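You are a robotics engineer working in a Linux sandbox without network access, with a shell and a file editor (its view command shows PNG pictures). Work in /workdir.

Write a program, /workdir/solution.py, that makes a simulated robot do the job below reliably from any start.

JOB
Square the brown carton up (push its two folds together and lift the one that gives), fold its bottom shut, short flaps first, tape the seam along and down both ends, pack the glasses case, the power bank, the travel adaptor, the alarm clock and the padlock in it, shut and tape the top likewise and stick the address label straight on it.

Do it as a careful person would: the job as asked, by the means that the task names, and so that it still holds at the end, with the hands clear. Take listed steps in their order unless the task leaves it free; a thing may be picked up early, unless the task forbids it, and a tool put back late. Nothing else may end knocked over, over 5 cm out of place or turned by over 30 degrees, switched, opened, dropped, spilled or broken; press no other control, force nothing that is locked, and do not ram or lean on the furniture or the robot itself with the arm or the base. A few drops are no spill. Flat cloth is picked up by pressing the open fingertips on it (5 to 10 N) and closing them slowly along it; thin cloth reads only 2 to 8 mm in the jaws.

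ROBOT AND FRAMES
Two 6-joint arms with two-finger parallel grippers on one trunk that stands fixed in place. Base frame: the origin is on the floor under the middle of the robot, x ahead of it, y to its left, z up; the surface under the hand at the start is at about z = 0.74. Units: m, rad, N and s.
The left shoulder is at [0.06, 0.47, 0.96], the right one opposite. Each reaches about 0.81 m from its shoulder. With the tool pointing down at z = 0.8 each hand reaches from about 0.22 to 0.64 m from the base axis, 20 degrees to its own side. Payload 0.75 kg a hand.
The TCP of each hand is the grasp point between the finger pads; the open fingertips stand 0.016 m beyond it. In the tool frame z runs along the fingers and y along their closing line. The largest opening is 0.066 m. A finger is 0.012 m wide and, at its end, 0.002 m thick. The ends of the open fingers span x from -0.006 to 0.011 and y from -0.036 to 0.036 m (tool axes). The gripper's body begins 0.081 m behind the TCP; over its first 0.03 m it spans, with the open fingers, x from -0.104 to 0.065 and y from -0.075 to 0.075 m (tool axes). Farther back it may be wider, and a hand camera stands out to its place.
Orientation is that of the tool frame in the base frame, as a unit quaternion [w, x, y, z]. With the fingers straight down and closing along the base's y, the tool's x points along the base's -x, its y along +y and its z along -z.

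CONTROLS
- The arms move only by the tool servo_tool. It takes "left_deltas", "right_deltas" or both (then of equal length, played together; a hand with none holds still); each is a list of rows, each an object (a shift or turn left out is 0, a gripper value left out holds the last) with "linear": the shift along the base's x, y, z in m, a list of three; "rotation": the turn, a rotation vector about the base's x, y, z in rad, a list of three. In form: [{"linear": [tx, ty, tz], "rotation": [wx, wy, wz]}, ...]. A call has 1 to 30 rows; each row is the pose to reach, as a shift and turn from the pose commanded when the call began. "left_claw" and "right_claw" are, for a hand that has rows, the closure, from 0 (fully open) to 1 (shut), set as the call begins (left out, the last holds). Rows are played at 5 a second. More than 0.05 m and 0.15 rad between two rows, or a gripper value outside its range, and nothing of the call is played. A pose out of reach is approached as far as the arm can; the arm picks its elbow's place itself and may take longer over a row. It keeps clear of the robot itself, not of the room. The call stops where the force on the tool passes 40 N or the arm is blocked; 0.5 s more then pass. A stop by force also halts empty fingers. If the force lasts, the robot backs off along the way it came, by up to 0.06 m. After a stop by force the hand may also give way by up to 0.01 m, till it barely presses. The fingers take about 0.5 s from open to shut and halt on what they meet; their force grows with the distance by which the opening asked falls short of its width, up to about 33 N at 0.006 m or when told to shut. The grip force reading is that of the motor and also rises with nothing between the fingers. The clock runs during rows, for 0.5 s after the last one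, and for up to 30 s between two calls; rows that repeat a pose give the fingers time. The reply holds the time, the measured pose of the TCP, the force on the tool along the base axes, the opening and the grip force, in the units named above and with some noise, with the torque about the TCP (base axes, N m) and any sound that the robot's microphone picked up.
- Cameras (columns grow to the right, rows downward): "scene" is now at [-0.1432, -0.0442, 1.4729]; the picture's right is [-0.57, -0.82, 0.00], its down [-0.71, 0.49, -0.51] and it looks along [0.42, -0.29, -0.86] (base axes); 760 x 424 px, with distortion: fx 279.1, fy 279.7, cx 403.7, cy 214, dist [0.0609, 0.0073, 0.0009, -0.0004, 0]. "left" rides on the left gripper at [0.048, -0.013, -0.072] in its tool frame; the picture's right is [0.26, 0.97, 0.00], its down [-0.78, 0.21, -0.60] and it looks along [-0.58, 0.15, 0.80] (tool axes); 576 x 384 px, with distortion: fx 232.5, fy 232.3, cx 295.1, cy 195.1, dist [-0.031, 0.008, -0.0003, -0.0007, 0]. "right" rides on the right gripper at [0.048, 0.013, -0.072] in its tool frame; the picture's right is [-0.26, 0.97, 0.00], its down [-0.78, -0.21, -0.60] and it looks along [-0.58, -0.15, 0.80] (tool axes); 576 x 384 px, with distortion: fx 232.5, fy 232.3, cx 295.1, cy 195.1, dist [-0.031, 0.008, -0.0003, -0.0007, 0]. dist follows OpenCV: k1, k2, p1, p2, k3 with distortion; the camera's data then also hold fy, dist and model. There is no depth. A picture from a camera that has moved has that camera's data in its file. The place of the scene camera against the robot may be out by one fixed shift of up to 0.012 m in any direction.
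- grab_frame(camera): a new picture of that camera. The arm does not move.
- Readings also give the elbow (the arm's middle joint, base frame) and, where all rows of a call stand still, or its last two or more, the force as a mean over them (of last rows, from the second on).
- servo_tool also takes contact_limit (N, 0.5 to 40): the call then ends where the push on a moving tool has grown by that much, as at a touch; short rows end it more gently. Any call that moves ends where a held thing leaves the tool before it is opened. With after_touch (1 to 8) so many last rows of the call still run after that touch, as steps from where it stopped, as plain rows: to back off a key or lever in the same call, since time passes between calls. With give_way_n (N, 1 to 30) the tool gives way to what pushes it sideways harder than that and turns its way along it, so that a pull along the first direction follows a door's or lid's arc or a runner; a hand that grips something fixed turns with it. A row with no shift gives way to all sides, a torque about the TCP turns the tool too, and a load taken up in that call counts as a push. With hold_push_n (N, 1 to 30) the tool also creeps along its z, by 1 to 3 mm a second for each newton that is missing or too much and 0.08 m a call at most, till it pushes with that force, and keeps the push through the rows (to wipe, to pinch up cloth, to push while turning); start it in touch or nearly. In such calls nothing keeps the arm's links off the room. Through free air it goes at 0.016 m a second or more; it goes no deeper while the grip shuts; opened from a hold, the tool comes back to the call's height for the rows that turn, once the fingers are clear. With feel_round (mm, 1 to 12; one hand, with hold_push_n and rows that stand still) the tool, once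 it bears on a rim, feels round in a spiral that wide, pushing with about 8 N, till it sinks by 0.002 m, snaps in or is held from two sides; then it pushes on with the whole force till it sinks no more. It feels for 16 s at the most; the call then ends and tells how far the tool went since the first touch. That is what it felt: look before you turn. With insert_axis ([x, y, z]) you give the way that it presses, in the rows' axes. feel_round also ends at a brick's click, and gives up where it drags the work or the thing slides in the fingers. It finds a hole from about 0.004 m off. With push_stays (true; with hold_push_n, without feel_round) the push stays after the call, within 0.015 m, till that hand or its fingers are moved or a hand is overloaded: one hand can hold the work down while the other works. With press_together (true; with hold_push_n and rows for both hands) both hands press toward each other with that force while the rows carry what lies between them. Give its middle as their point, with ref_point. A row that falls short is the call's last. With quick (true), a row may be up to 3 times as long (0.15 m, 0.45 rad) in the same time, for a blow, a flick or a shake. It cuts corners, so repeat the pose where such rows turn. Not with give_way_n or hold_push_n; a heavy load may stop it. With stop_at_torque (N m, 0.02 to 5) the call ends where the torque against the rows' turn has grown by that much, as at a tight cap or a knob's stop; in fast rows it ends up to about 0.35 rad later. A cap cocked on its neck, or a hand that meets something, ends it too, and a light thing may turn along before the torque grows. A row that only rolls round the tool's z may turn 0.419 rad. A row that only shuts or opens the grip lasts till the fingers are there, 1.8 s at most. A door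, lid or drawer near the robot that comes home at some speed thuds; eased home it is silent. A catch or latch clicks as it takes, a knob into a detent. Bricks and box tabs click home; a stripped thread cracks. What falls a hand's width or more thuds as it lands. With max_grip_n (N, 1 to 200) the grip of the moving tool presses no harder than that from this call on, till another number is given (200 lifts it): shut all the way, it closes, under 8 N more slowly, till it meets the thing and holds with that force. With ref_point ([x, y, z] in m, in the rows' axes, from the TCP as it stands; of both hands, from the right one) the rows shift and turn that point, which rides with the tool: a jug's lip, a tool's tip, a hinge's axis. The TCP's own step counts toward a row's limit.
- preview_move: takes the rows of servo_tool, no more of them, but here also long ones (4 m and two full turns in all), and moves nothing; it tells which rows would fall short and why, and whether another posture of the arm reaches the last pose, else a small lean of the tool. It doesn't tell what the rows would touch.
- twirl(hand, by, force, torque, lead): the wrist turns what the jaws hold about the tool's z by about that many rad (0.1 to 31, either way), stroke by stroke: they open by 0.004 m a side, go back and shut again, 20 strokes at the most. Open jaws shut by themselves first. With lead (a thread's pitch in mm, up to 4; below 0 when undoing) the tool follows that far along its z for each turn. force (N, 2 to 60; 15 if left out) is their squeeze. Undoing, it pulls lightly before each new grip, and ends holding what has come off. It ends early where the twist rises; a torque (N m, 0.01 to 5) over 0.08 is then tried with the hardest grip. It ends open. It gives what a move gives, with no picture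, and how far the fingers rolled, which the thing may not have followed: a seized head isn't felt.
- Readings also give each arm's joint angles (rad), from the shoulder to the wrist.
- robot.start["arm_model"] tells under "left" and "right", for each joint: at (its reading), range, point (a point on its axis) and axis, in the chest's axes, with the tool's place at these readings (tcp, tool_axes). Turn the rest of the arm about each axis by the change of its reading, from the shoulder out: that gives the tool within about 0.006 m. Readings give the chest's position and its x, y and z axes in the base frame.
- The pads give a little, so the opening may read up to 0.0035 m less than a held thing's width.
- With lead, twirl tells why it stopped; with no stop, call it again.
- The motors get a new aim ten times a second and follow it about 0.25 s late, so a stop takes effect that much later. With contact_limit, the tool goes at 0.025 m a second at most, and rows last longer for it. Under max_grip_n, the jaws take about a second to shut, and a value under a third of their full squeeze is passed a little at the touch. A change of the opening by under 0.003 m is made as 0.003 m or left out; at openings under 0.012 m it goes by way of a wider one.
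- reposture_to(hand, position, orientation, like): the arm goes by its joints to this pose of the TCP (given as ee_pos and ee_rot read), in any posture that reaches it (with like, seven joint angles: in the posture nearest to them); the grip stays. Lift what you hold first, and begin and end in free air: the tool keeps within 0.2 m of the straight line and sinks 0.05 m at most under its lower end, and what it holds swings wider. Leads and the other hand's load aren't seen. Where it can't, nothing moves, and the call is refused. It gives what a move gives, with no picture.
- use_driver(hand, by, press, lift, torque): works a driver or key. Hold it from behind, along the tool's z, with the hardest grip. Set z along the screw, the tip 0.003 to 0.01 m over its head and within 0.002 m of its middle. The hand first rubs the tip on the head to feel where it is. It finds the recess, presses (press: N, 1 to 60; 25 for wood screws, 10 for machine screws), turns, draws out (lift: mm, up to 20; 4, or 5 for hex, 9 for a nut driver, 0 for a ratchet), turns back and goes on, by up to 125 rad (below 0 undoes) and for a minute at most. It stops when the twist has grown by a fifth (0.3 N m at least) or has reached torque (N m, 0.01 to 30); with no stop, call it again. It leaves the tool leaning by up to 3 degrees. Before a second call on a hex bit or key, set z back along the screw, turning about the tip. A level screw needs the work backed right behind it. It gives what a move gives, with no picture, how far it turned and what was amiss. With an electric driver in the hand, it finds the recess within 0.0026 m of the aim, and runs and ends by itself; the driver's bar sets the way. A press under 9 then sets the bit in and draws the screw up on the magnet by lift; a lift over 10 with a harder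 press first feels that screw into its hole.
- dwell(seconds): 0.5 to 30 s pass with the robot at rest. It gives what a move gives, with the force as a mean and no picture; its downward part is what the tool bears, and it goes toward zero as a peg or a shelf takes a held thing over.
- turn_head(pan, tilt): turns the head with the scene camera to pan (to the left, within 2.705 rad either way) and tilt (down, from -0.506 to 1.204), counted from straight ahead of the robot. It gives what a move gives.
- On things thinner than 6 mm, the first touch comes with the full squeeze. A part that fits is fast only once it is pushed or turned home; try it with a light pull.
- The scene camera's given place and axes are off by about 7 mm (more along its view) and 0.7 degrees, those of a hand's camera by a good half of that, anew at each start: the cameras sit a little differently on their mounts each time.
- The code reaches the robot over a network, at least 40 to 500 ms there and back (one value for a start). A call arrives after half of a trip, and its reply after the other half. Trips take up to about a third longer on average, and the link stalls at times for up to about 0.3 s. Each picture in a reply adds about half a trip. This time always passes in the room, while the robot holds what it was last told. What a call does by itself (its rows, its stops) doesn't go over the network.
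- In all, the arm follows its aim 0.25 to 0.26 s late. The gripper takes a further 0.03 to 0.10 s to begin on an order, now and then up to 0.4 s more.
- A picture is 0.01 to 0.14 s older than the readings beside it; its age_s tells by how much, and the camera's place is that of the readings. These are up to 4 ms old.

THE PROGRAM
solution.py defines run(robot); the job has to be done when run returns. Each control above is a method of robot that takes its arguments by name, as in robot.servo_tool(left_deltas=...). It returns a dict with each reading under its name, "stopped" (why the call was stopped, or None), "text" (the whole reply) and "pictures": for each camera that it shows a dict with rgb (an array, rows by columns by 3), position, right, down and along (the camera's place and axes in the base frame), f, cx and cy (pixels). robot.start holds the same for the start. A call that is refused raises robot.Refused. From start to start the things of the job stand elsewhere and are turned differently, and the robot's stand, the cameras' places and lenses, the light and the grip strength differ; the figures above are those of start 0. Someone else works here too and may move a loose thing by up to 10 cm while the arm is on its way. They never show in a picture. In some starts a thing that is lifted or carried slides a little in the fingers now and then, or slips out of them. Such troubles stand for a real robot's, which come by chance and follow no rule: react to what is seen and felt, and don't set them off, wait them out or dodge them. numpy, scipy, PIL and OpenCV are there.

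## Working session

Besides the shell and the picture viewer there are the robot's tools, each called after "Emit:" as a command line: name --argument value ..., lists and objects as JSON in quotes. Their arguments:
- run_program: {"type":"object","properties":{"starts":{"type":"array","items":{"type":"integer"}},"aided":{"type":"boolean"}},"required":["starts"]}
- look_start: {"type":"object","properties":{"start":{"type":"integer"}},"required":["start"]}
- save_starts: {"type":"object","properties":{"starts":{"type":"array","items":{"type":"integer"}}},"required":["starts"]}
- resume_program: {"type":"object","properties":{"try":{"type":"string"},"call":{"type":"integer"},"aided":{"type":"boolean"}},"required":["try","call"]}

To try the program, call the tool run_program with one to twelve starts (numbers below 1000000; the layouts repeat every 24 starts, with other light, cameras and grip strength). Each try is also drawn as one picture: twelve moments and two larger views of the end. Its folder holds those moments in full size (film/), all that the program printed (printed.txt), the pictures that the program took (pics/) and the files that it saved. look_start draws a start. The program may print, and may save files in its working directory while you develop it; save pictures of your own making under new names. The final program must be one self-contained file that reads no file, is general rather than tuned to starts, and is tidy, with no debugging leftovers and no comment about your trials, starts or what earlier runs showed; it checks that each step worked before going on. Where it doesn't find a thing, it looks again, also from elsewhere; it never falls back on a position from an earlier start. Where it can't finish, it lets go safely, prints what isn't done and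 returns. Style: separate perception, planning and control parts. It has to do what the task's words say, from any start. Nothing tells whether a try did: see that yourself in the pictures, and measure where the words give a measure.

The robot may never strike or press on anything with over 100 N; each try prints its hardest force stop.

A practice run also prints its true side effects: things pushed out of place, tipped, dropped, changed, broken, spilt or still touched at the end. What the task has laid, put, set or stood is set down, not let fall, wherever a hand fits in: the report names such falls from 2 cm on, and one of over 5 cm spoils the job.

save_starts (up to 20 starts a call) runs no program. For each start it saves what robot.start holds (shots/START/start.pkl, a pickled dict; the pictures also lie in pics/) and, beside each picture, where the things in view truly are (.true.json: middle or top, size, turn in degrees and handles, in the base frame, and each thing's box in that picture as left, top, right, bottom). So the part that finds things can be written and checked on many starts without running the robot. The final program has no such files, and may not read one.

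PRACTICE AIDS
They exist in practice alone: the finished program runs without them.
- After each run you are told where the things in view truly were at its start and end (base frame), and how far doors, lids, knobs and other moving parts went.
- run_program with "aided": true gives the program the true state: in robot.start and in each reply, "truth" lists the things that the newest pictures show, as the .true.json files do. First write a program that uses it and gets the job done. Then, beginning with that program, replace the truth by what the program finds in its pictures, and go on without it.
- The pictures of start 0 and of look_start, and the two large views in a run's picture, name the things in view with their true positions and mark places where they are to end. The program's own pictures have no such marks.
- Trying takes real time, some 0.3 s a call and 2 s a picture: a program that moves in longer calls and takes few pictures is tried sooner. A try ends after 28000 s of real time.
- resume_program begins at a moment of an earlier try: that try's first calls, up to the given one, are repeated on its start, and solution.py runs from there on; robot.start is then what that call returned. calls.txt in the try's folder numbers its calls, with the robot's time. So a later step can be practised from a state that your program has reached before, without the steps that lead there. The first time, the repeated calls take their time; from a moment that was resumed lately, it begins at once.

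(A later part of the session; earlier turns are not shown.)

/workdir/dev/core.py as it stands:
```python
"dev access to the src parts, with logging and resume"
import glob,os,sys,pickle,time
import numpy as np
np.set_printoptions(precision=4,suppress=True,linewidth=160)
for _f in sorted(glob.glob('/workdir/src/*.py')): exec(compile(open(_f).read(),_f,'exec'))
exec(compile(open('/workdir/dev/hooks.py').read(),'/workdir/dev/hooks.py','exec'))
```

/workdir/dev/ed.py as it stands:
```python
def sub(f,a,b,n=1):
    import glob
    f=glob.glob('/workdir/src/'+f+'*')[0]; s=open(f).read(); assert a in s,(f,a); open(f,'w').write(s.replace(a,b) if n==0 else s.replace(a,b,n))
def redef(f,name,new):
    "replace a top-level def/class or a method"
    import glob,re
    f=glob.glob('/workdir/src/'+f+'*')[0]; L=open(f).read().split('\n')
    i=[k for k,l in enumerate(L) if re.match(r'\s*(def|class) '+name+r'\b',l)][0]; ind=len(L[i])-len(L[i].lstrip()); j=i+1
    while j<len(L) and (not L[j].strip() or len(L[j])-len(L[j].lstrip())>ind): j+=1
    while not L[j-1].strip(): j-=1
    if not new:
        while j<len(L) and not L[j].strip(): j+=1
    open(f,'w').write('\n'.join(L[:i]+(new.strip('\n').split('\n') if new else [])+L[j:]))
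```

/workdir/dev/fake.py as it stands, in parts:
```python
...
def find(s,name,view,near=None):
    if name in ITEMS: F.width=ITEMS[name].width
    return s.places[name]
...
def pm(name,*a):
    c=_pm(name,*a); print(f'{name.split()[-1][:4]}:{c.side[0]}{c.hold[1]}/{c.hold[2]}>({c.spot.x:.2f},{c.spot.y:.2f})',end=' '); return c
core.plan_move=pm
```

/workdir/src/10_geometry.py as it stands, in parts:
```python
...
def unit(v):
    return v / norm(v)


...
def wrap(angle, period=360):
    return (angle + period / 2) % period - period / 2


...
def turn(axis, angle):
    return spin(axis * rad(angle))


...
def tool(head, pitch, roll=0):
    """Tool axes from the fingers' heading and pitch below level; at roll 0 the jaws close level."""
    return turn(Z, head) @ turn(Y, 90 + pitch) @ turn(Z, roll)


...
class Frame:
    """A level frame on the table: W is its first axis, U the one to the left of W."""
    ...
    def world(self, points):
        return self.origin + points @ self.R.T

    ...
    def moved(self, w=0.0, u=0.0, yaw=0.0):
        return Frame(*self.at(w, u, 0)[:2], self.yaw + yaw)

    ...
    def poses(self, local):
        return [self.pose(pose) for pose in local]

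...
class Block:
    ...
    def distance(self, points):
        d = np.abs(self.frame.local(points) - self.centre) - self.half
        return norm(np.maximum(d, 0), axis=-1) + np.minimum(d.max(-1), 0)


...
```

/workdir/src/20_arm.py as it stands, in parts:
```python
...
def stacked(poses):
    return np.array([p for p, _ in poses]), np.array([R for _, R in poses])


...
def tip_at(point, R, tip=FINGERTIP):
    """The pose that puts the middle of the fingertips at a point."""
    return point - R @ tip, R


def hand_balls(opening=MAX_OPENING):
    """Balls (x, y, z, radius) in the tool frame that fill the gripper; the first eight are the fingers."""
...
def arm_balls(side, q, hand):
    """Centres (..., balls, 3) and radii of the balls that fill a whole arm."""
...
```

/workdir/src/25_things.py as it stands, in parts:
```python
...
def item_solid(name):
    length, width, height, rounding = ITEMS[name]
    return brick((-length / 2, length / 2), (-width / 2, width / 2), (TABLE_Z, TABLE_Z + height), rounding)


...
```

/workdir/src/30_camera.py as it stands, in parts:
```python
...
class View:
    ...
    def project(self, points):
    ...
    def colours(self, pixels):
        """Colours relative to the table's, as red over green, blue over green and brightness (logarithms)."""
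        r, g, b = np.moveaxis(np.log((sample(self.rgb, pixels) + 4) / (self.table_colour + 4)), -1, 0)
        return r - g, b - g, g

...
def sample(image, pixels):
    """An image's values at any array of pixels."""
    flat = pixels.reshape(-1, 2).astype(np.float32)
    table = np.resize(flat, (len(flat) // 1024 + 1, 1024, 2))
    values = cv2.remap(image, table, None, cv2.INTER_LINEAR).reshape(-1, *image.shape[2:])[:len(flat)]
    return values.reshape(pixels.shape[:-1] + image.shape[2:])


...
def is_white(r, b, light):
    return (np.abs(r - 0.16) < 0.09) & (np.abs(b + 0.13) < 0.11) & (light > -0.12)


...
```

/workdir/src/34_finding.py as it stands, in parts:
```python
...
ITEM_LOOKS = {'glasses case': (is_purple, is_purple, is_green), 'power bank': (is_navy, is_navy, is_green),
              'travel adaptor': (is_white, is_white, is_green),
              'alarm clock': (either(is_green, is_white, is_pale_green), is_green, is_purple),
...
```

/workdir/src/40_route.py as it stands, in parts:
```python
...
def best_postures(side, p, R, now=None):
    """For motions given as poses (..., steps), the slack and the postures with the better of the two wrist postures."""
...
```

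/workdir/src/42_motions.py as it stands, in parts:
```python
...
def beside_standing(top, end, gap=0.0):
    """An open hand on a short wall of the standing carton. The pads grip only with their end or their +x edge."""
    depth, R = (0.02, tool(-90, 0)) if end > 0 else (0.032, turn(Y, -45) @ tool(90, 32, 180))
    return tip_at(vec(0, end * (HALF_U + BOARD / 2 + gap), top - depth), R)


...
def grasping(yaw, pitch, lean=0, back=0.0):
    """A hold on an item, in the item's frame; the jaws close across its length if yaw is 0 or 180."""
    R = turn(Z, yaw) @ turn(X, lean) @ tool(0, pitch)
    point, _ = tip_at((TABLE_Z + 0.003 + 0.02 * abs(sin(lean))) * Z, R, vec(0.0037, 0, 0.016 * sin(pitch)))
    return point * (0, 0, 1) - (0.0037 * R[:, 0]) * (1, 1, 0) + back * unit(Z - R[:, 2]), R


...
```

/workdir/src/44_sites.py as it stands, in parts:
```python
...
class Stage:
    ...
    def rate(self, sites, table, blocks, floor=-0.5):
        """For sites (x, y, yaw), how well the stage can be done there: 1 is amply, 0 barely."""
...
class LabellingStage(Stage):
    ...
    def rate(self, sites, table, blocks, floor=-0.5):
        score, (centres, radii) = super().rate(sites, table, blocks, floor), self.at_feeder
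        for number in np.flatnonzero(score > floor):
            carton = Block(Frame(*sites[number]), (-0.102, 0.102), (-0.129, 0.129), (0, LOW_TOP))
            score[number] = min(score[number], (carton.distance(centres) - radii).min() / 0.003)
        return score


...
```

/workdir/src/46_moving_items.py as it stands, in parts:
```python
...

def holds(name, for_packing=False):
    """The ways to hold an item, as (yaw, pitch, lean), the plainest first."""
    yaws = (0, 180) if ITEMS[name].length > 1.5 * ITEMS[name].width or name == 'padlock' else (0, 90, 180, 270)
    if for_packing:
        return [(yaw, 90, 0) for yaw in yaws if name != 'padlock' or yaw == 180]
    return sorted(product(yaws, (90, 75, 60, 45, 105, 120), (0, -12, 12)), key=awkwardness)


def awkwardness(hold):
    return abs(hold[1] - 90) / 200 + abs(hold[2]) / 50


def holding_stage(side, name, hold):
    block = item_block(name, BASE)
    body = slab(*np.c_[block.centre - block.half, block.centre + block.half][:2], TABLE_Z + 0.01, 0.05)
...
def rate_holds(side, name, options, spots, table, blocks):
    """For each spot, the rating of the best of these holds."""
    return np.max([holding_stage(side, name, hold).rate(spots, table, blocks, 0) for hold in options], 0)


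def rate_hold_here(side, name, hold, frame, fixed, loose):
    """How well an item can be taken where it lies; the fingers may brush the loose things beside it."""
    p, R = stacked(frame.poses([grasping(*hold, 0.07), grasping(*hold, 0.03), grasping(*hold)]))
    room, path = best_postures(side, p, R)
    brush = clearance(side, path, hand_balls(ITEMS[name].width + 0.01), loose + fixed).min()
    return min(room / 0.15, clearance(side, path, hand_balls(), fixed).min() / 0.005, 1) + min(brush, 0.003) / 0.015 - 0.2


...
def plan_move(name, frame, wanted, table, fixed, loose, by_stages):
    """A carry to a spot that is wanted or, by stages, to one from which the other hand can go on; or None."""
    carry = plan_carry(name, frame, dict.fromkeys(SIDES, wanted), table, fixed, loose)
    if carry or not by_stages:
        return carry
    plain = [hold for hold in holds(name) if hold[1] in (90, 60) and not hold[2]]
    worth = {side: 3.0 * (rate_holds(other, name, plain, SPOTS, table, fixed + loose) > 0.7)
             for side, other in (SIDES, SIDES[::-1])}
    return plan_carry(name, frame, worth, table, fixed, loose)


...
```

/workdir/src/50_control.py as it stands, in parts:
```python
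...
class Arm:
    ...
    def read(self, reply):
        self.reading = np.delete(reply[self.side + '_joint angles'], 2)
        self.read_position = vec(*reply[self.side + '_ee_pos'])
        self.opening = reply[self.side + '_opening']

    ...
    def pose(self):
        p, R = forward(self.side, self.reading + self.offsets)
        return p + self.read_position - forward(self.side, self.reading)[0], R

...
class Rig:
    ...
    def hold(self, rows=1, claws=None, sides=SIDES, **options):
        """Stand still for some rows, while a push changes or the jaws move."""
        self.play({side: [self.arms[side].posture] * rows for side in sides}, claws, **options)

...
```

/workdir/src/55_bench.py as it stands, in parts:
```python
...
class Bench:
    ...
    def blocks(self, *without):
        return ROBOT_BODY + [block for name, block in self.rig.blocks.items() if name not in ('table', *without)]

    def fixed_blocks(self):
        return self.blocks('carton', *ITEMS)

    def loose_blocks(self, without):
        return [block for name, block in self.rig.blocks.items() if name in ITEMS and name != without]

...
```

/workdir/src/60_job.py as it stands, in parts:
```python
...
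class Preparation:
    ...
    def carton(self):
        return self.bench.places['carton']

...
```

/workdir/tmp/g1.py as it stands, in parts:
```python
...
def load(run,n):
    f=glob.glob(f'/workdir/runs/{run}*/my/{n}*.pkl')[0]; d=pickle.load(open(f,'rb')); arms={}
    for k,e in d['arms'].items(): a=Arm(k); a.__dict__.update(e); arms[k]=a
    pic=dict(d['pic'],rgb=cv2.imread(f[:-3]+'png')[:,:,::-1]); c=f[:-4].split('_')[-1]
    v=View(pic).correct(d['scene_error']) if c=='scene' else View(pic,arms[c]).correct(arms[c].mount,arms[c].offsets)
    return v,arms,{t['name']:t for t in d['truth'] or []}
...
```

View /workdir/tmp/v.png

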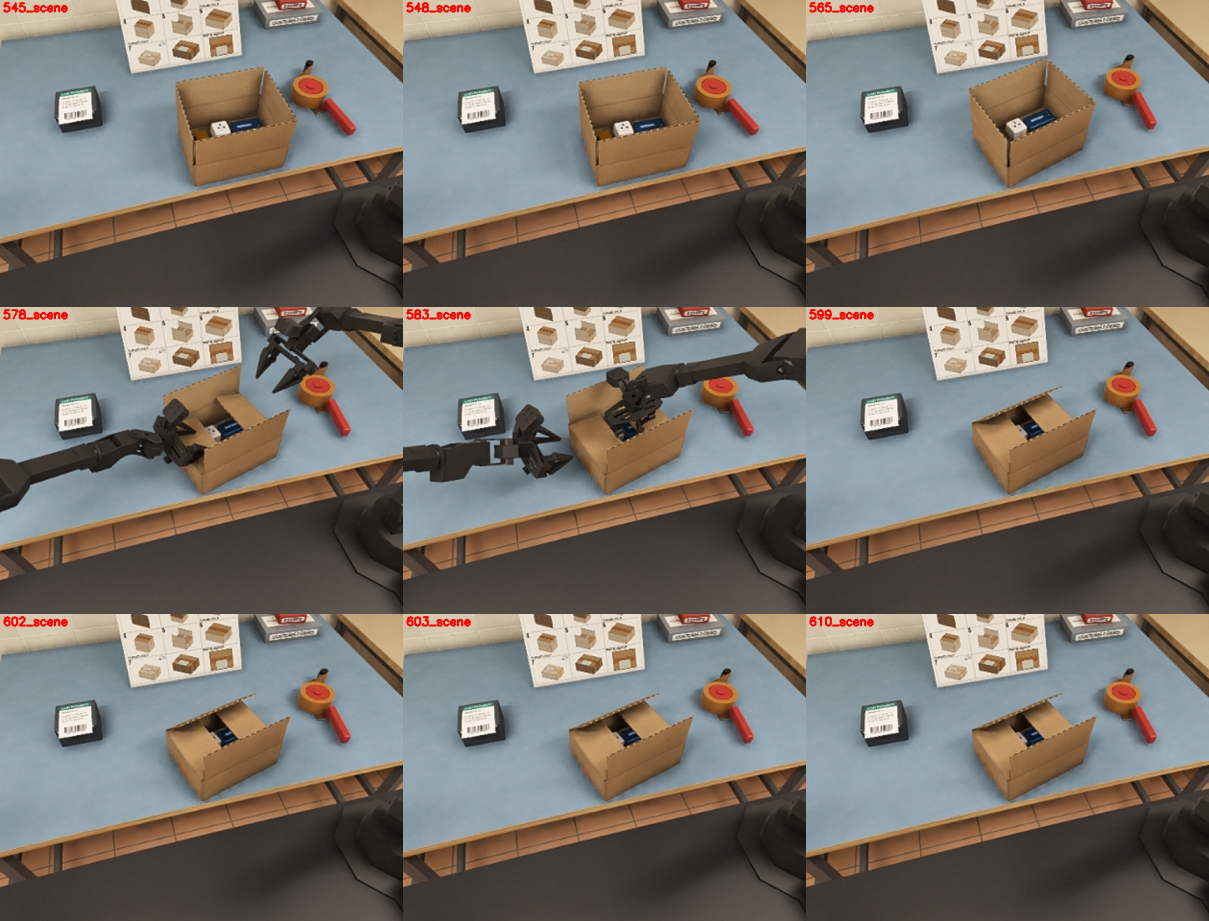

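```bash
cd /workdir; cat src/30_*.py; cat tmp/g1.py
```

```text
# ======================================================================== perception: pictures

class View:
    """A picture, and the true place of the camera that took it."""

    def __init__(self, picture, arm=None):
        self.rgb = picture['rgb'].astype(np.float32)
        self.focal, self.centre = vec(picture['f'], picture['fy']), vec(picture['cx'], picture['cy'])
        self.dist = vec(*picture['dist'])
        self.told = vec(*picture['position']), np.array([picture['right'], picture['down'], picture['along']]).T
        self.position, self.axes = self.told
        self.side, self.reading = (arm.side, arm.reading) if arm else (None, None)
        self.table_colour = None       # how this camera renders the table top

    def correct(self, mount, offsets=None):
        """Place the camera, given its turn and shift on its mount and the arm's joint offsets."""
        position, axes = self.told
        if self.side is None:
            self.position, self.axes = position + mount[3:], spin(mount[:3]) @ axes
        else:
            (p0, R0), (p, R) = forward(self.side, self.reading), forward(self.side, self.reading + offsets)
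            self.position = p + R @ (R0.T @ (position - p0) + mount[3:])
            self.axes, self.hand = R @ spin(mount[:3]) @ R0.T @ axes, (p, R)
        return self

    def project(self, points):
        local = (points - self.position) @ self.axes
        x, y = np.moveaxis(np.clip(local[..., :2] / np.maximum(local[..., 2:], 1e-3), -2, 2), -1, 0)
        k1, k2, p1, p2, k3 = self.dist
        r = x * x + y * y
        gain = 1 + r * (k1 + r * (k2 + r * k3))
        return self.centre + self.focal * np.stack([x * gain + 2 * p1 * x * y + p2 * (r + 2 * x * x),
                                                    y * gain + 2 * p2 * x * y + p1 * (r + 2 * y * y)], -1)

    def rays(self, pixels):
        flat = cv2.undistortPoints(((pixels - self.centre) / self.focal).reshape(-1, 1, 2), np.eye(3), self.dist)
        return flat.reshape(-1, 2) @ self.axes[:, :2].T + self.axes[:, 2]

    def on_level(self, pixels, z):
        """Where the rays through these pixels meet the level z."""
        rays = self.rays(pixels)
        return self.position + rays * ((z - self.position[2]) / np.minimum(rays[:, 2:], -1e-6))

    def inside(self, pixels, border=2):
        return ((pixels > border) & (pixels < vec(*self.rgb.shape[1::-1]) - 1 - border)).all(-1)

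    def colours(self, pixels):
        """Colours relative to the table's, as red over green, blue over green and brightness (logarithms)."""
        r, g, b = np.moveaxis(np.log((sample(self.rgb, pixels) + 4) / (self.table_colour + 4)), -1, 0)
        return r - g, b - g, g

    def shows(self, colour, points):
        """Which of these points are in the picture and have this colour there."""
        pixels = self.project(points)
        return self.inside(pixels) & colour(*self.colours(pixels))


def sample(image, pixels):
    """An image's values at any array of pixels."""
    flat = pixels.reshape(-1, 2).astype(np.float32)
    table = np.resize(flat, (len(flat) // 1024 + 1, 1024, 2))
    values = cv2.remap(image, table, None, cv2.INTER_LINEAR).reshape(-1, *image.shape[2:])[:len(flat)]
    return values.reshape(pixels.shape[:-1] + image.shape[2:])


def level_grid(x, y, z, step):
    return np.stack(np.meshgrid(np.arange(*x, step), np.arange(*y, step), z, indexing='ij'), -1)[:, :, 0]


def table_colour(views):
    """The colour of the table top, which is the bluest large area ahead of the robot."""
    colours = []
    for view in views:
        pixels = view.project(level_grid((0.3, 0.8), (-0.8, 0.3), TABLE_Z, 0.01))
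        colours.append(sample(view.rgb, pixels[view.inside(pixels)]))
    colours = np.concatenate(colours)
    colours = colours[colours.min(1) > 75]
    blueness = np.log(colours[:, 2] / colours[:, 0])
    return np.median(colours[np.abs(blueness - np.percentile(blueness, 85)) < 0.05], 0)


def is_table(r, b, light):
    return (np.abs(r) < 0.09) & (b > -0.1) & (b < 0.15) & (light > -0.55)


def is_board(r, b, light):
    return (r > 0.22) & (b < -0.28) & (b > -1.1) & (r < 0.16 - 0.7 * b) & (light > -1.5)


def is_dark(r, b, light):
    grey = (np.abs(r - 0.17) < 0.1) & (np.abs(b + 0.1) < 0.1)
    return grey & (light < -0.35) | (np.abs(r - 0.14) < 0.2) & (np.abs(b + 0.1) < 0.2) & (light < -0.8) | (light < -1.5)


def is_white(r, b, light):
    return (np.abs(r - 0.16) < 0.09) & (np.abs(b + 0.13) < 0.11) & (light > -0.12)


def is_purple(r, b, light):
    return (r > 0.3) & (b > 0.22)


def is_navy(r, b, light):
    return (r < -0.2) & (b > 0.13)


def is_green(r, b, light):
    return (r < -0.13) & (b < -0.25)


def is_pale_green(r, b, light):
    return (r < 0.12) & (b < -0.1) & (light > -0.1)


def is_brass(r, b, light):
    return (r > 0.15) & (r < 0.1 - 0.42 * b) & (b < -0.75)


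def is_red_or_orange(r, b, light):
    return (r > 0.5) & (r > 0.25 - 0.35 * b) & (b < 0.1)


def is_tape(r, b, light):
    return (r > 0.42) & (b < -0.8)


def either(*colours):
    return lambda *values: np.any([colour(*values) for colour in colours], 0)


# ======================================================================== perception: fitting shapes

def entry_depth(solid, origin, rays):
    """How far along each ray a convex solid begins; inf where the ray misses it."""
    planes = ConvexHull(solid).equations
    slope = rays @ planes[:, :3].T
    depth = -(planes[:, :3] @ origin + planes[:, 3]) / np.where(slope == 0, 1e-12, slope)
    near, far = np.where(slope < 0, depth, 0).max(1), np.where(slope >= 0, depth, np.inf).min(1)
    return np.where(near < far, near, np.inf)


class Outline:
    """Points on the visible contours of convex solids, each matched with an edge in a picture.

    The edge has the solids' colour on its inner side. One with the colour `cover` on its outer side is taken for
    something in front. Contours within the silhouette count only with `inner`.
    """

    def __init__(self, view, solids, colour, reach, cover=is_dark, inner=False):
        self.view = view
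        corners = np.concatenate(solids)
        self.ends, self.share, owner = self.spread(view, solids)
        points = self.points(corners)
        pixels = view.project(points)
        along = view.project(points + 1e-4 * (corners[self.ends[:, 1]] - corners[self.ends[:, 0]])) - pixels
        self.normals = along[:, ::-1] * (1, -1) / (norm(along, axis=1, keepdims=True) + 1e-12)
        keep = view.inside(pixels, 4) & ((points - view.position) @ view.axes[:, 2] > 0.03)
        within = np.zeros(len(points), bool)
        if len(solids) > 1 and len(points):
            rays, beside = points - view.position, view.rays(pixels + 2.5 * self.normals)
            for i, solid in enumerate(solids):
                keep &= (owner == i) | (entry_depth(solid, view.position, rays) > 1 - 0.002 / norm(rays, axis=1))
                within |= (owner != i) & np.isfinite(entry_depth(solid, view.position, beside))
        keep &= inner | ~within
        self.expected = keep.sum()
        offsets = self.search(pixels[keep], self.normals[keep], within[keep], colour, cover, reach)
        keep[keep] = np.isfinite(offsets)
        self.ends, self.share, self.normals = self.ends[keep], self.share[keep], self.normals[keep]
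        self.found = pixels[keep] + offsets[np.isfinite(offsets), None] * self.normals

    @staticmethod
    def spread(view, solids):
        """For points spread round each solid's contour: the corners they lie between, where, and the solid."""
        ends, share, owner, first = [], [], [], 0
        for number, solid in enumerate(solids):
            directions = np.r_[[ZERO], solid - view.position]
            hull = ConvexHull(directions)
            touching = (hull.simplices == 0).any(1)
            pairs = np.sort(hull.simplices[touching])[:, 1:] - 1
            directions = directions[1:] / norm(directions[1:], axis=1, keepdims=True)
            backward = (np.cross(*directions[pairs.T]) * hull.equations[touching, :3]).sum(1) > 0
            pairs[backward] = pairs[backward, ::-1]
            lengths = np.r_[0, np.cumsum(norm(directions[pairs[:, 0]] - directions[pairs[:, 1]], axis=1))]
            marks = np.linspace(0, lengths[-1], int(np.clip(lengths[-1] * view.focal[0] / 4, 0, 150)), endpoint=False)
            place = np.interp(marks + lengths[-1] / 400, lengths, np.arange(len(lengths)))
            ends.append(first + pairs[place.astype(int)])
            share.append(place % 1)
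            owner.append(np.full(len(place), number))
            first += len(solid)
        return np.concatenate(ends), np.concatenate(share), np.concatenate(owner)

    def search(self, pixels, normals, within, colour, cover, reach):
        """The offset along each normal of the likeliest edge; nan where there is none."""
        steps = np.arange(-reach - 3, reach + 3.1, 0.5)
        lines = pixels[:, None] + steps[:, None] * normals[:, None]
        tangents = normals[:, None, ::-1] * (1, -1)
        rgb = sum(sample(self.view.rgb, lines + k * tangents) for k in (-1, 0, 1)) / (3 * self.view.table_colour)
        change = rgb[:, 8:-4] - rgb[:, 4:-8]
        level = change.mean(-1, keepdims=True)
        strength = np.hypot(norm(change - level, axis=-1), level[..., 0] * np.where(within, 1, 0.3)[:, None])
        values = self.view.colours(lines)
        own, covered = colour(*values), cover(*values) | ~self.view.inside(lines, 0)
        fits = own[:, 1:-11] & ~covered[:, 12:] & ~covered[:, 11:-1] & (within[:, None] | ~own[:, 11:-1])
        before, here, after = strength[:, :-2], strength[:, 1:-1], strength[:, 2:]
        peaks = fits[:, 1:-1] & (here > before) & (here >= after) & (here > 0.03)
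        score = peaks * np.minimum(here, 0.25) / (1 + (steps[7:-7] / reach) ** 2 * 2)
        best = np.arange(len(score)), score.argmax(1)
        bend = np.minimum(before[best] - 2 * here[best] + after[best], -1e-9)
        return np.where(score[best] > 0, steps[7:-7][best[1]] + 0.25 * (before[best] - after[best]) / bend, np.nan)

    def points(self, corners):
        a, b = corners[self.ends[:, 0]], corners[self.ends[:, 1]]
        return a + self.share[:, None] * (b - a)

    def errors(self, corners):
        """How many pixels the solids with these corners lie from the matched edges."""
        return ((self.view.project(self.points(corners)) - self.found) * self.normals).sum(1)


def improve(errors, values, prior, spread, tolerance, rounds=4):
    """Robust Gauss-Newton steps on errors(values), with values drawn toward a prior of this spread."""
    for _ in range(rounds):
        now = errors(values)
        slopes = np.array([errors(values + 0.01 * step) - now for step in np.diag(spread)]).T / 0.01
        weights = 1 / (1 + (now / tolerance) ** 2) ** 2 / (1.5 * tolerance) ** 2
        matrix = slopes.T @ (weights[:, None] * slopes) + np.eye(len(values))
        values = values - spread * np.linalg.solve(matrix, slopes.T @ (weights * now) + (values - prior) / spread)
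    return values


def fit(views, shape, guess, spread, colour, reaches=(8, 5, 3, 2), **options):
    """Fit the solids shape(values) to the views; gives the values and the share of the contour that agrees."""
    values, spread = vec(*guess), vec(*spread)
    for reach in reaches:
        outlines = [Outline(view, shape(values), colour, reach, **options) for view in views]

        def errors(trial):
            corners = np.concatenate(shape(trial))
            return np.concatenate([outline.errors(corners) for outline in outlines])

        values = improve(errors, values, vec(*guess), spread, reach / 2, 3)
    return values, (np.abs(errors(values)) < 1.2).sum() / max(sum(outline.expected for outline in outlines), 1)


import sys; sys.path.insert(0,'/workdir/dev')
from core import *
def load(run,n):
    f=glob.glob(f'/workdir/runs/{run}*/my/{n}*.pkl')[0]; d=pickle.load(open(f,'rb')); arms={}
    for k,e in d['arms'].items(): a=Arm(k); a.__dict__.update(e); arms[k]=a
    pic=dict(d['pic'],rgb=cv2.imread(f[:-3]+'png')[:,:,::-1]); c=f[:-4].split('_')[-1]
    v=View(pic).correct(d['scene_error']) if c=='scene' else View(pic,arms[c]).correct(arms[c].mount,arms[c].offsets)
    return v,arms,{t['name']:t for t in d['truth'] or []}
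def gun_frame(pose,lean=GUN_DROOP):
    G=pose[1]@gun_in_hand(lean).T; return pose[0]-G@GUN_GRIP,G
if __name__=='__main__':
    v,arms,T=load(sys.argv[1],sys.argv[2]); t=T['red tape gun']; o,G=gun_frame(arms['right'].pose)
    print('centre err in gun frame',(vec(*t['centre'])-o)@G,'handle',(vec(*t['handles'][0])-o)@G,'should be',[-0.0939,-0.0179,0],t['foot_top_z'],'roller model',o+G@ROLLER)
```

```bash
cd /workdir; cat > tmp/h1.py <<'E'
import sys; sys.path.insert(0,'/workdir/dev')
from core import *
def state(run,n=None):
    fs=glob.glob(f'/workdir/runs/{run}*/st/*.pk'); f=max((x for x in fs if n is None or int(x.split('/')[-1][:-3])<=n),key=lambda x:int(x.split('/')[-1][:-3]))
    return pickle.load(open(f,'rb'))[0]
def who(j,side,q,skip=()):
    c,r=arm_balls(side,q,j.rig.arms[side].balls)
    return sorted((round(float((b.distance(c)-r).min()),3),k,int((b.distance(c)-r).argmin())) for k,b in j.rig.blocks.items() if k not in skip)[:3]
E
python3 - <<'E'
import sys; sys.path.insert(0,'/workdir/tmp')
from h1 import *
j=state('111_start14'); 
for k,(st,site) in j.plan.items(): print(k,site,st.rate(site.numbers[None],j.bench.table,j.bench.fixed_blocks(),-9).round(2))
print(j.bench.places)
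for gap in (0.035,0):
    room,q=best_postures('right',*stacked([j.carton.pose(beside_standing(LOW_TOP,-1,gap))])); print(room,who(j,'right',q[0]))
j=state('111_start8'); b=j.bench; print(b.places)
for k,(st,site) in j.plan.items(): print(k,site,st.rate(site.numbers[None],j.bench.table,j.bench.fixed_blocks(),-9).round(2))
n='glasses case'
for side in SIDES: print(side,sorted([(round(rate_hold_here(side,n,h,b.places[n],b.blocks(*ITEMS),b.loose_blocks(n)),2),h) for h in holds(n)])[::-1][:5])
room,q=best_postures('left',*stacked([b.places[n].pose(grasping(0,90,0))])); print(room,who(j,'left',q[0],('table',n)))
E
```

```text
tape bottom (0.4200, -0.2550, 30.0) [1.32]
shut bottom (0.4400, -0.2250, 22.0) [1.52]
stand up (0.4400, -0.2100, 14.0) [1.68]
square (0.4800, -0.1050, 2.0) [1.49]
turn over (0.4300, -0.2250, 14.0) [1.61]
pack (0.4100, -0.2400, 2.0) [1.48]
tape top (0.4100, -0.2400, 34.0) [1.52]
shut top (0.4400, -0.2250, 18.0) [1.57]
label (0.4000, -0.1650, 2.0) [1.62]
{'gun': (0.5116, -0.5675, 5.1), 'label': (0.6284, 0.1706, 0.1), 'glasses case': None, 'power bank': None, 'travel adaptor': None, 'alarm clock': None, 'padlock': None, 'carton': (0.4415, -0.2267, 16.4)}
0.4536357059860111 [(-0.023, 'gun', 13), (0.027, 'gun handle', 13), (0.034, 'carton', 0)]
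0.4847105193999488 [(-0.017, 'gun', 13), (-0.001, 'carton', 1), (0.034, 'table', 13)]
{'gun': (0.5417, -0.6532, 14.4), 'label': (0.5118, 0.2024, 1.3), 'glasses case': (0.4038, 0.1589, 83.0), 'power bank': (0.5042, 0.0954, -3.3), 'travel adaptor': (0.3087, -0.6142, -0.3), 'alarm clock': (0.5229, -0.8152, 29.5), 'padlock': (0.2947, -0.6855, 74.5), 'carton': (0.4164, -0.2118, 3.3)}
tape bottom (0.3700, -0.2550, 34.0) [1.67]
shut bottom (0.4000, -0.2550, 30.0) [1.48]
stand up (0.4000, -0.2550, 18.0) [1.43]
square (0.4100, -0.1950, 2.0) [1.34]
turn over (0.3700, -0.2550, 10.0) [1.77]
pack (0.4200, -0.2850, 14.0) [1.29]
tape top (0.4100, -0.2400, 34.0) [1.52]
shut top (0.4000, -0.2100, 22.0) [1.96]
label (0.4200, -0.2100, 10.0) [1.46]
left [(np.float64(-1.74), (0, 45, -12)), (np.float64(-1.81), (180, 120, 12)), (np.float64(-1.83), (0, 60, -12)), (np.float64(-2.28), (180, 105, 12)), (np.float64(-2.45), (0, 75, -12))]
right [(np.float64(-1.74), (0, 45, -12)), (np.float64(-2.76), (0, 45, 0)), (np.float64(-3.49), (180, 120, 0)), (np.float64(-3.49), (180, 120, -12)), (np.float64(-3.49), (180, 105, 12))]
0.5407688385207879 [(-0.022, 'feeder', 7), (0.027, 'power bank', 5), (0.201, 'carton', 16)]
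```

```bash
cd /workdir; cat > tmp/t10.py <<'E'
import sys; sys.path.insert(0,'/workdir/tmp')
from h1 import *
sites=[Frame(*s) for s in ((0.41,-0.24,34),(0.44,-0.225,18),(0.41,-0.24,2),(0.42,-0.285,14),(0.37,-0.255,34),(0.40,-0.165,2),(0.46,-0.3,25),(0.38,-0.21,26))]
out=[]
for lean in (0,-15,-25,-35,-45,25,45):
  for pitch in (32,40,46,52):
    for head in (90,80,70):
      for depth in (0.022,):
        R=turn(Y,lean)@tool(head,pitch,180); o=[]
        for top in (LOW_TOP,HIGH_TOP):
            P=[tip_at(vec(0,-(HALF_U+BOARD/2+g),top-depth),R) for g in (0.035,0)]
            o.append(min(best_postures('right',*stacked(s.poses(P)))[0] for s in sites))
        p,R=tip_at(vec(0,0,LOW_TOP-depth),R); b=hand_balls(); c=p+b[:,:3]@R.T
        out.append((lean,pitch,head,np.round(o,2),'low %.3f'%((c[4:,2]-b[4:,3]).min()-TABLE_Z),'wall %.3f'%((-c[8:,1]-b[8:,3]).min()),'tips %.3f'%(c[0,1]-c[1,1])))
for o in out:
    if o[2]==90 and o[3].min()>0.05: print(*o)
E
python3 tmp/t10.py; grep -n "not where" -B12 runs/111_start14/log.txt | cut -c1-150 | tail -8; ls runs/111_start14/my | grep png | sed -n 18,34p | tr '\n' ' '
```

```text
0 32 90 [0.15 0.17] low 0.041 wall 0.044 tips -0.000
0 40 90 [0.24 0.24] low 0.062 wall 0.031 tips -0.000
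0 46 90 [0.31 0.29] low 0.077 wall 0.020 tips -0.000
0 52 90 [0.37 0.34] low 0.092 wall 0.009 tips -0.000
-15 32 90 [0.23 0.35] low 0.042 wall 0.044 tips -0.000
-15 40 90 [0.33 0.45] low 0.062 wall 0.031 tips -0.000
-15 46 90 [0.41 0.52] low 0.076 wall 0.020 tips -0.000
-15 52 90 [0.47 0.59] low 0.082 wall 0.009 tips -0.000
-25 32 90 [0.26 0.43] low 0.042 wall 0.044 tips -0.000
-25 40 90 [0.37 0.54] low 0.061 wall 0.031 tips -0.000
-25 46 90 [0.44 0.61] low 0.070 wall 0.020 tips -0.000
-25 52 90 [0.51 0.68] low 0.073 wall 0.009 tips -0.000
-35 32 90 [0.28 0.46] low 0.043 wall 0.044 tips -0.000
-35 40 90 [0.38 0.57] low 0.059 wall 0.031 tips -0.000
-35 46 90 [0.46 0.64] low 0.061 wall 0.020 tips -0.000
-35 52 90 [0.53 0.69] low 0.064 wall 0.009 tips -0.000
-45 32 90 [0.28 0.48] low 0.044 wall 0.044 tips -0.000
-45 40 90 [0.38 0.58] low 0.050 wall 0.031 tips -0.000
-45 46 90 [0.46 0.62] low 0.052 wall 0.020 tips -0.000
-45 52 90 [0.53 0.59] low 0.054 wall 0.009 tips -0.000
62-[79 t=207] l p=[0.505 0.142 0.76 ] e=[1 2 1] re=[0 0 0] f=[-1  1  2] op=0.066
63-[80 t=208] l p=[0.496 0.14  0.82 ] e=[1 0 1] re=[0 0 0] f=[11 -9 -6] op=0.066
64-MOVE travel adaptor ('left', (0, 45, -12), (0.6200, 0.3800, 0.0))
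65-[81 t=213] r p=[ 0.176 -0.616  1.089] e=[1 0 0] re=[0 0 0] f=[-1  1 -1] op=0.066
66-[82 t=215] l p=[0.546 0.04  0.826] e=[0 0 4] re=[0 0 0] f=[ 0 -2  5] op=0.066
67-[84 t=216] l p=[0.563 0.04  0.805] e=[1 2 2] re=[0 0 0] f=[-10  11   5] op=0.066
68-[86 t=218] l p=[0.539 0.034 0.802] e=[ 0 -3 -1] re=[0 0 0] f=[ 11 -13  -8] op=0.066
69:make_room: the travel adaptor is not where it was
042_right.png 044_scene.png 047_scene.png 050_left.png 061_left.png 072_left.png 083_left.png 085_left.png 087_left.png 099_scene.png 102_left.png 113_scene.png 123_scene.png 126_scene.png 135_scene.png 143_scene.png 152_scene.png 
```

```bash
cd /workdir; cat > tmp/t11.py <<'E'
import sys; sys.path.insert(0,'/workdir/tmp')
from g1 import *
from h1 import state
j=state('111_start14',90); ims=[]
for n in ('083','085','087','102'):
    v,arms,T=load('111_start14',n); v.table_colour=j.bench.tints['left']; t=T.get('travel adaptor')
    f=j.bench.find('travel adaptor',v,Frame(0.559,0.03,0)); print(n,f,t and (t['centre'],t['yaw']))
    im=v.rgb.astype(np.uint8).copy(); P=v.project(f.world(item_solid('travel adaptor')))
    cv2.polylines(im,[cv2.convexHull(P.astype(np.int32))],True,(255,0,0),1); ims.append(im[60:330,100:480,::-1])
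cv2.imwrite('/workdir/tmp/v.png',np.hstack(ims))
E
python3 tmp/t11.py
```

```text
083 (0.5787, 0.0346, 1.8) ([0.559, 0.03, 0.759], -88.0)
085 (0.5533, 0.0381, 26.9) ([0.559, 0.03, 0.759], -88.0)
087 (0.5958, 0.0405, -0.2) ([0.559, 0.03, 0.759], -88.0)
102 (0.5774, 0.0344, 1.9) ([0.559, 0.03, 0.759], -88.0)
```

View /workdir/tmp/v.png

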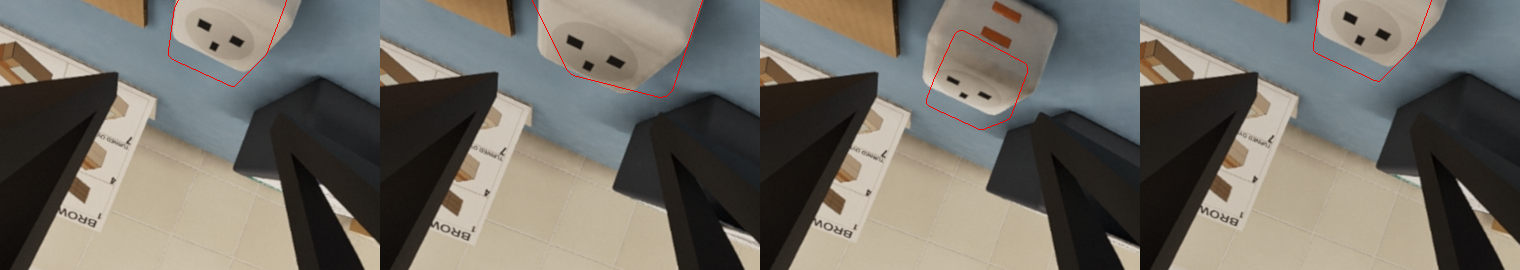

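```bash
cd /workdir; cat > tmp/t12.py <<'E'
import sys; sys.path.insert(0,'/workdir/tmp')
from g1 import *
from h1 import state
j=state('111_start14',90)
v,arms,T=load('111_start14','087'); v.table_colour=j.bench.tints['left']
for name,(x,y) in dict(top=(975,95),side1=(1010,60),side2=(1040,45),side3=(970,25),side4=(1025,15),shadow=(1075,40),shadow2=(1060,90),feeder=(1040,150),finger=(820,120),table=(920,110),wall=(960,230),card=(870,170)).items():
    print(name,np.round(v.colours(vec(x-760+100,y+60)[None]),2).ravel())
E
python3 tmp/t12.py; ls -d runs/09[1-4]* runs/10[89]* | tr '\n' ' '
```

```text
top [ 0.17 -0.16  0.17]
side1 [ 0.16 -0.12 -0.21]
side2 [ 0.14 -0.12 -0.2 ]
side3 [ 0.16 -0.14 -0.1 ]
side4 [ 0.15 -0.11 -0.2 ]
shadow [-0.02  0.01 -0.4 ]
shadow2 [-0.02  0.02 -0.08]
feeder [ 0.22 -0.21 -1.44]
finger [ 0.19 -0.11 -1.47]
table [ 0.01 -0.01 -0.03]
wall [ 0.17 -0.19  0.25]
card [ 0.15 -0.12  0.34]
runs/091_start0 runs/091_start14 runs/091_start3 runs/092_start0 runs/092_start14 runs/093_start14 runs/094_start14 runs/108_start14 runs/109_start14 
```

```bash
cd /workdir; python3 - <<'E'
import sys; sys.path.insert(0,'dev')
from ed import *
sub('30','''def is_white(r, b, light):
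    return (np.abs(r - 0.16) < 0.09) & (np.abs(b + 0.13) < 0.11) & (light > -0.12)
''','''def is_white(r, b, light):
    return (np.abs(r - 0.16) < 0.09) & (np.abs(b + 0.13) < 0.11) & (light > -0.12)


def is_white_or_shaded(r, b, light):
    return is_white(r, b, light + 0.45)
''')
sub('34',"'travel adaptor': (is_white, is_white, is_green)","'travel adaptor': (is_white_or_shaded, is_white, is_green)")
sub('42',"(0.032, turn(Y, -45) @ tool(90, 32, 180))","(0.025, turn(Y, -15) @ tool(90, 46, 180))")
redef('42','grasping','''
def grasping(yaw, pitch, lean, offset, back=0.0):
    """A hold on an item, in the item's frame; the jaws close across its length if yaw is 0 or 180."""
    R = turn(Z, yaw) @ turn(X, lean) @ tool(0, pitch)
    point, _ = tip_at((TABLE_Z + 0.003 + 0.02 * abs(sin(lean))) * Z, R, vec(0.0037, 0, 0.016 * sin(pitch)))
    return point * (0, 0, 1) - (0.0037 * R[:, 0]) * (1, 1, 0) + offset * X + back * unit(Z - R[:, 2]), R
''')
redef('46','holds','''
def holds(name, for_packing=False):
    """The ways to hold an item, as (yaw, pitch, lean, offset from its middle), the plainest first."""
    oblong = ITEMS[name].length > 1.5 * ITEMS[name].width
    yaws = (0, 180) if oblong or name == 'padlock' else (0, 90, 180, 270)
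    if for_packing:
        return [(yaw, 90, 0, 0) for yaw in yaws if name != 'padlock' or yaw == 180]
    offsets = (0, 0.3 * ITEMS[name].length, -0.3 * ITEMS[name].length) if oblong else (0,)
    return sorted(product(yaws, (90, 75, 60, 45, 105, 120), (0, -12, 12, -22, 22), offsets), key=awkwardness)


def plain_holds(name):
    return [hold for hold in holds(name) if hold[1] in (90, 60) and not any(hold[2:])]
''')
redef('46','awkwardness','''
def awkwardness(hold):
    return abs(hold[1] - 90) / 200 + (hold[2] / 25) ** 2 + abs(hold[3]) * 10
''')
sub('46',"""    plain = [hold for hold in holds(name) if hold[1] in (90, 60) and not hold[2]]
    worth = {side: 3.0 * (rate_holds(other, name, plain, SPOTS""","""    worth = {side: 3.0 * (rate_holds(other, name, plain_holds(name), SPOTS""")
sub('60',"""        plain = [hold for hold in holds(name) if hold[1] in (90, 60) and not hold[2]]
        by_left = rate_holds('left', name, plain, SPOTS""","""        by_left = rate_holds('left', name, plain_holds(name), SPOTS""")
E
cat > tmp/t13.py <<'E'
import sys; sys.path.insert(0,'/workdir/tmp')
from g1 import *
from h1 import state
import re
for run in sys.argv[1:]:
    j=state(run); log=open(glob.glob(f'/workdir/runs/{run}*/log.txt')[0]).read()
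    for f in sorted(glob.glob(f'/workdir/runs/{run}*/my/*.pkl')):
        n,c=os.path.basename(f)[:-4].split('_')
        if int(n)<46: continue
        v,arms,T=load(run,n); v.table_colour=j.bench.tints[c]; o=[]
        for name in ITEMS:
            t=T.get(name)
            if not t or t['centre'][2]>0.762: continue
            if c!='scene' and norm(arms[c].pose[0]-t['centre'])>0.09: continue
            if c=='scene' and name!='travel adaptor': continue
            g=Frame(*t['centre'][:2],t['yaw']); f=j.bench.find(name,v,g)
            o.append(f"{name.split()[-1][:4]} "+(f"{((f.moved(w=0.0135*(name=='padlock')).origin-g.origin)[:2]*1000).round().astype(int)} {wrap(f.yaw-g.yaw,90):.0f}" if f else 'None'))
        if o and (c!='scene' or int(n)<130): print(run[:3],n,c[0],*o,end=' | ')
    print()
E
python3 tmp/t13.py 111_start14 111_start8
```

```text
111 047 s adap [13  4] -1 | 111 050 l case [-1  2] 0 | 111 061 l bank [0 2] 0 | 111 072 l cloc [1 2] 0 | 111 083 l adap [20  5] -0 | 111 085 l adap [-3  3] 2 | 111 087 l adap [-12   4] -4 | 111 099 s adap [14  4] -1 | 111 102 l adap [18  4] -0 | 111 113 s adap [13 10] 4 | 111 123 s adap [13 10] 4 | 111 126 s adap [13 10] 4 | 111 381 l case [-1  2] 1 | 111 396 r case [1 4] -0 | 111 413 l bank [-1  3] 0 | 111 428 r bank [1 2] 1 | 111 445 l adap [-2  2] 1 | 111 447 l adap [-1  2] 1 | 111 462 r adap [1 3] 0 | 111 464 r adap [1 3] 0 | 111 481 l cloc [-2  4] 1 | 111 498 r cloc [2 4] 0 | 111 515 l padl [-3 -1] 1 | 111 531 r padl [1 3] 0 | 
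111 046 s adap [4 2] -0 | 111 049 s adap [-6  3] 6 | 111 053 r adap [ 4 -2] 1 | 111 055 r adap [ 4 -2] 1 | 111 067 r cloc [2 0] 0 | 111 087 s adap [-3 13] -1 | 111 090 r padl [-4 -1] 8 | 111 092 r padl [-5  1] 1 | 111 094 r padl [-6  0] 2 | 111 116 s adap [-3 13] -1 | 
```

```bash
cd /workdir; cat > tmp/t11.py <<'E'
import sys; sys.path.insert(0,'/workdir/tmp')
from g1 import *
from h1 import state
ims=[]; name='travel adaptor'
for run,n in (('111_start14','047'),('111_start14','113'),('111_start8','087'),('111_start14','083'),('111_start14','087')):
    j=state(run); v,arms,T=load(run,n); v.table_colour=j.bench.tints[v.side or 'scene']; t=T.get(name); g=Frame(*t['centre'][:2],t['yaw'])
    f=j.bench.find(name,v,g); c=v.project(g.at(0,0,0.76)); h=22 if v.side is None else 120; k=300/(2*h)
    px=np.stack(np.meshgrid(np.arange(300),np.arange(300)),-1)/k-h+c
    im=sample(v.rgb,px).astype(np.uint8).copy(); m=(ITEM_LOOKS[name][0](*v.colours(px))*200).astype(np.uint8); m=np.dstack([m]*3).copy()
    for F,col in ((f,(255,0,0)),(g,(0,255,0))):
        P=(v.project(F.world(item_solid(name)))-c+h)*k
        for I in (im,m): cv2.polylines(I,[cv2.convexHull(P.astype(np.int32))],True,col,1)
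    ims.append(np.vstack([im,m])[:,:,::-1])
cv2.imwrite('/workdir/tmp/v.png',np.hstack(ims))
E
python3 tmp/t11.py
```

```text
(no output)
```

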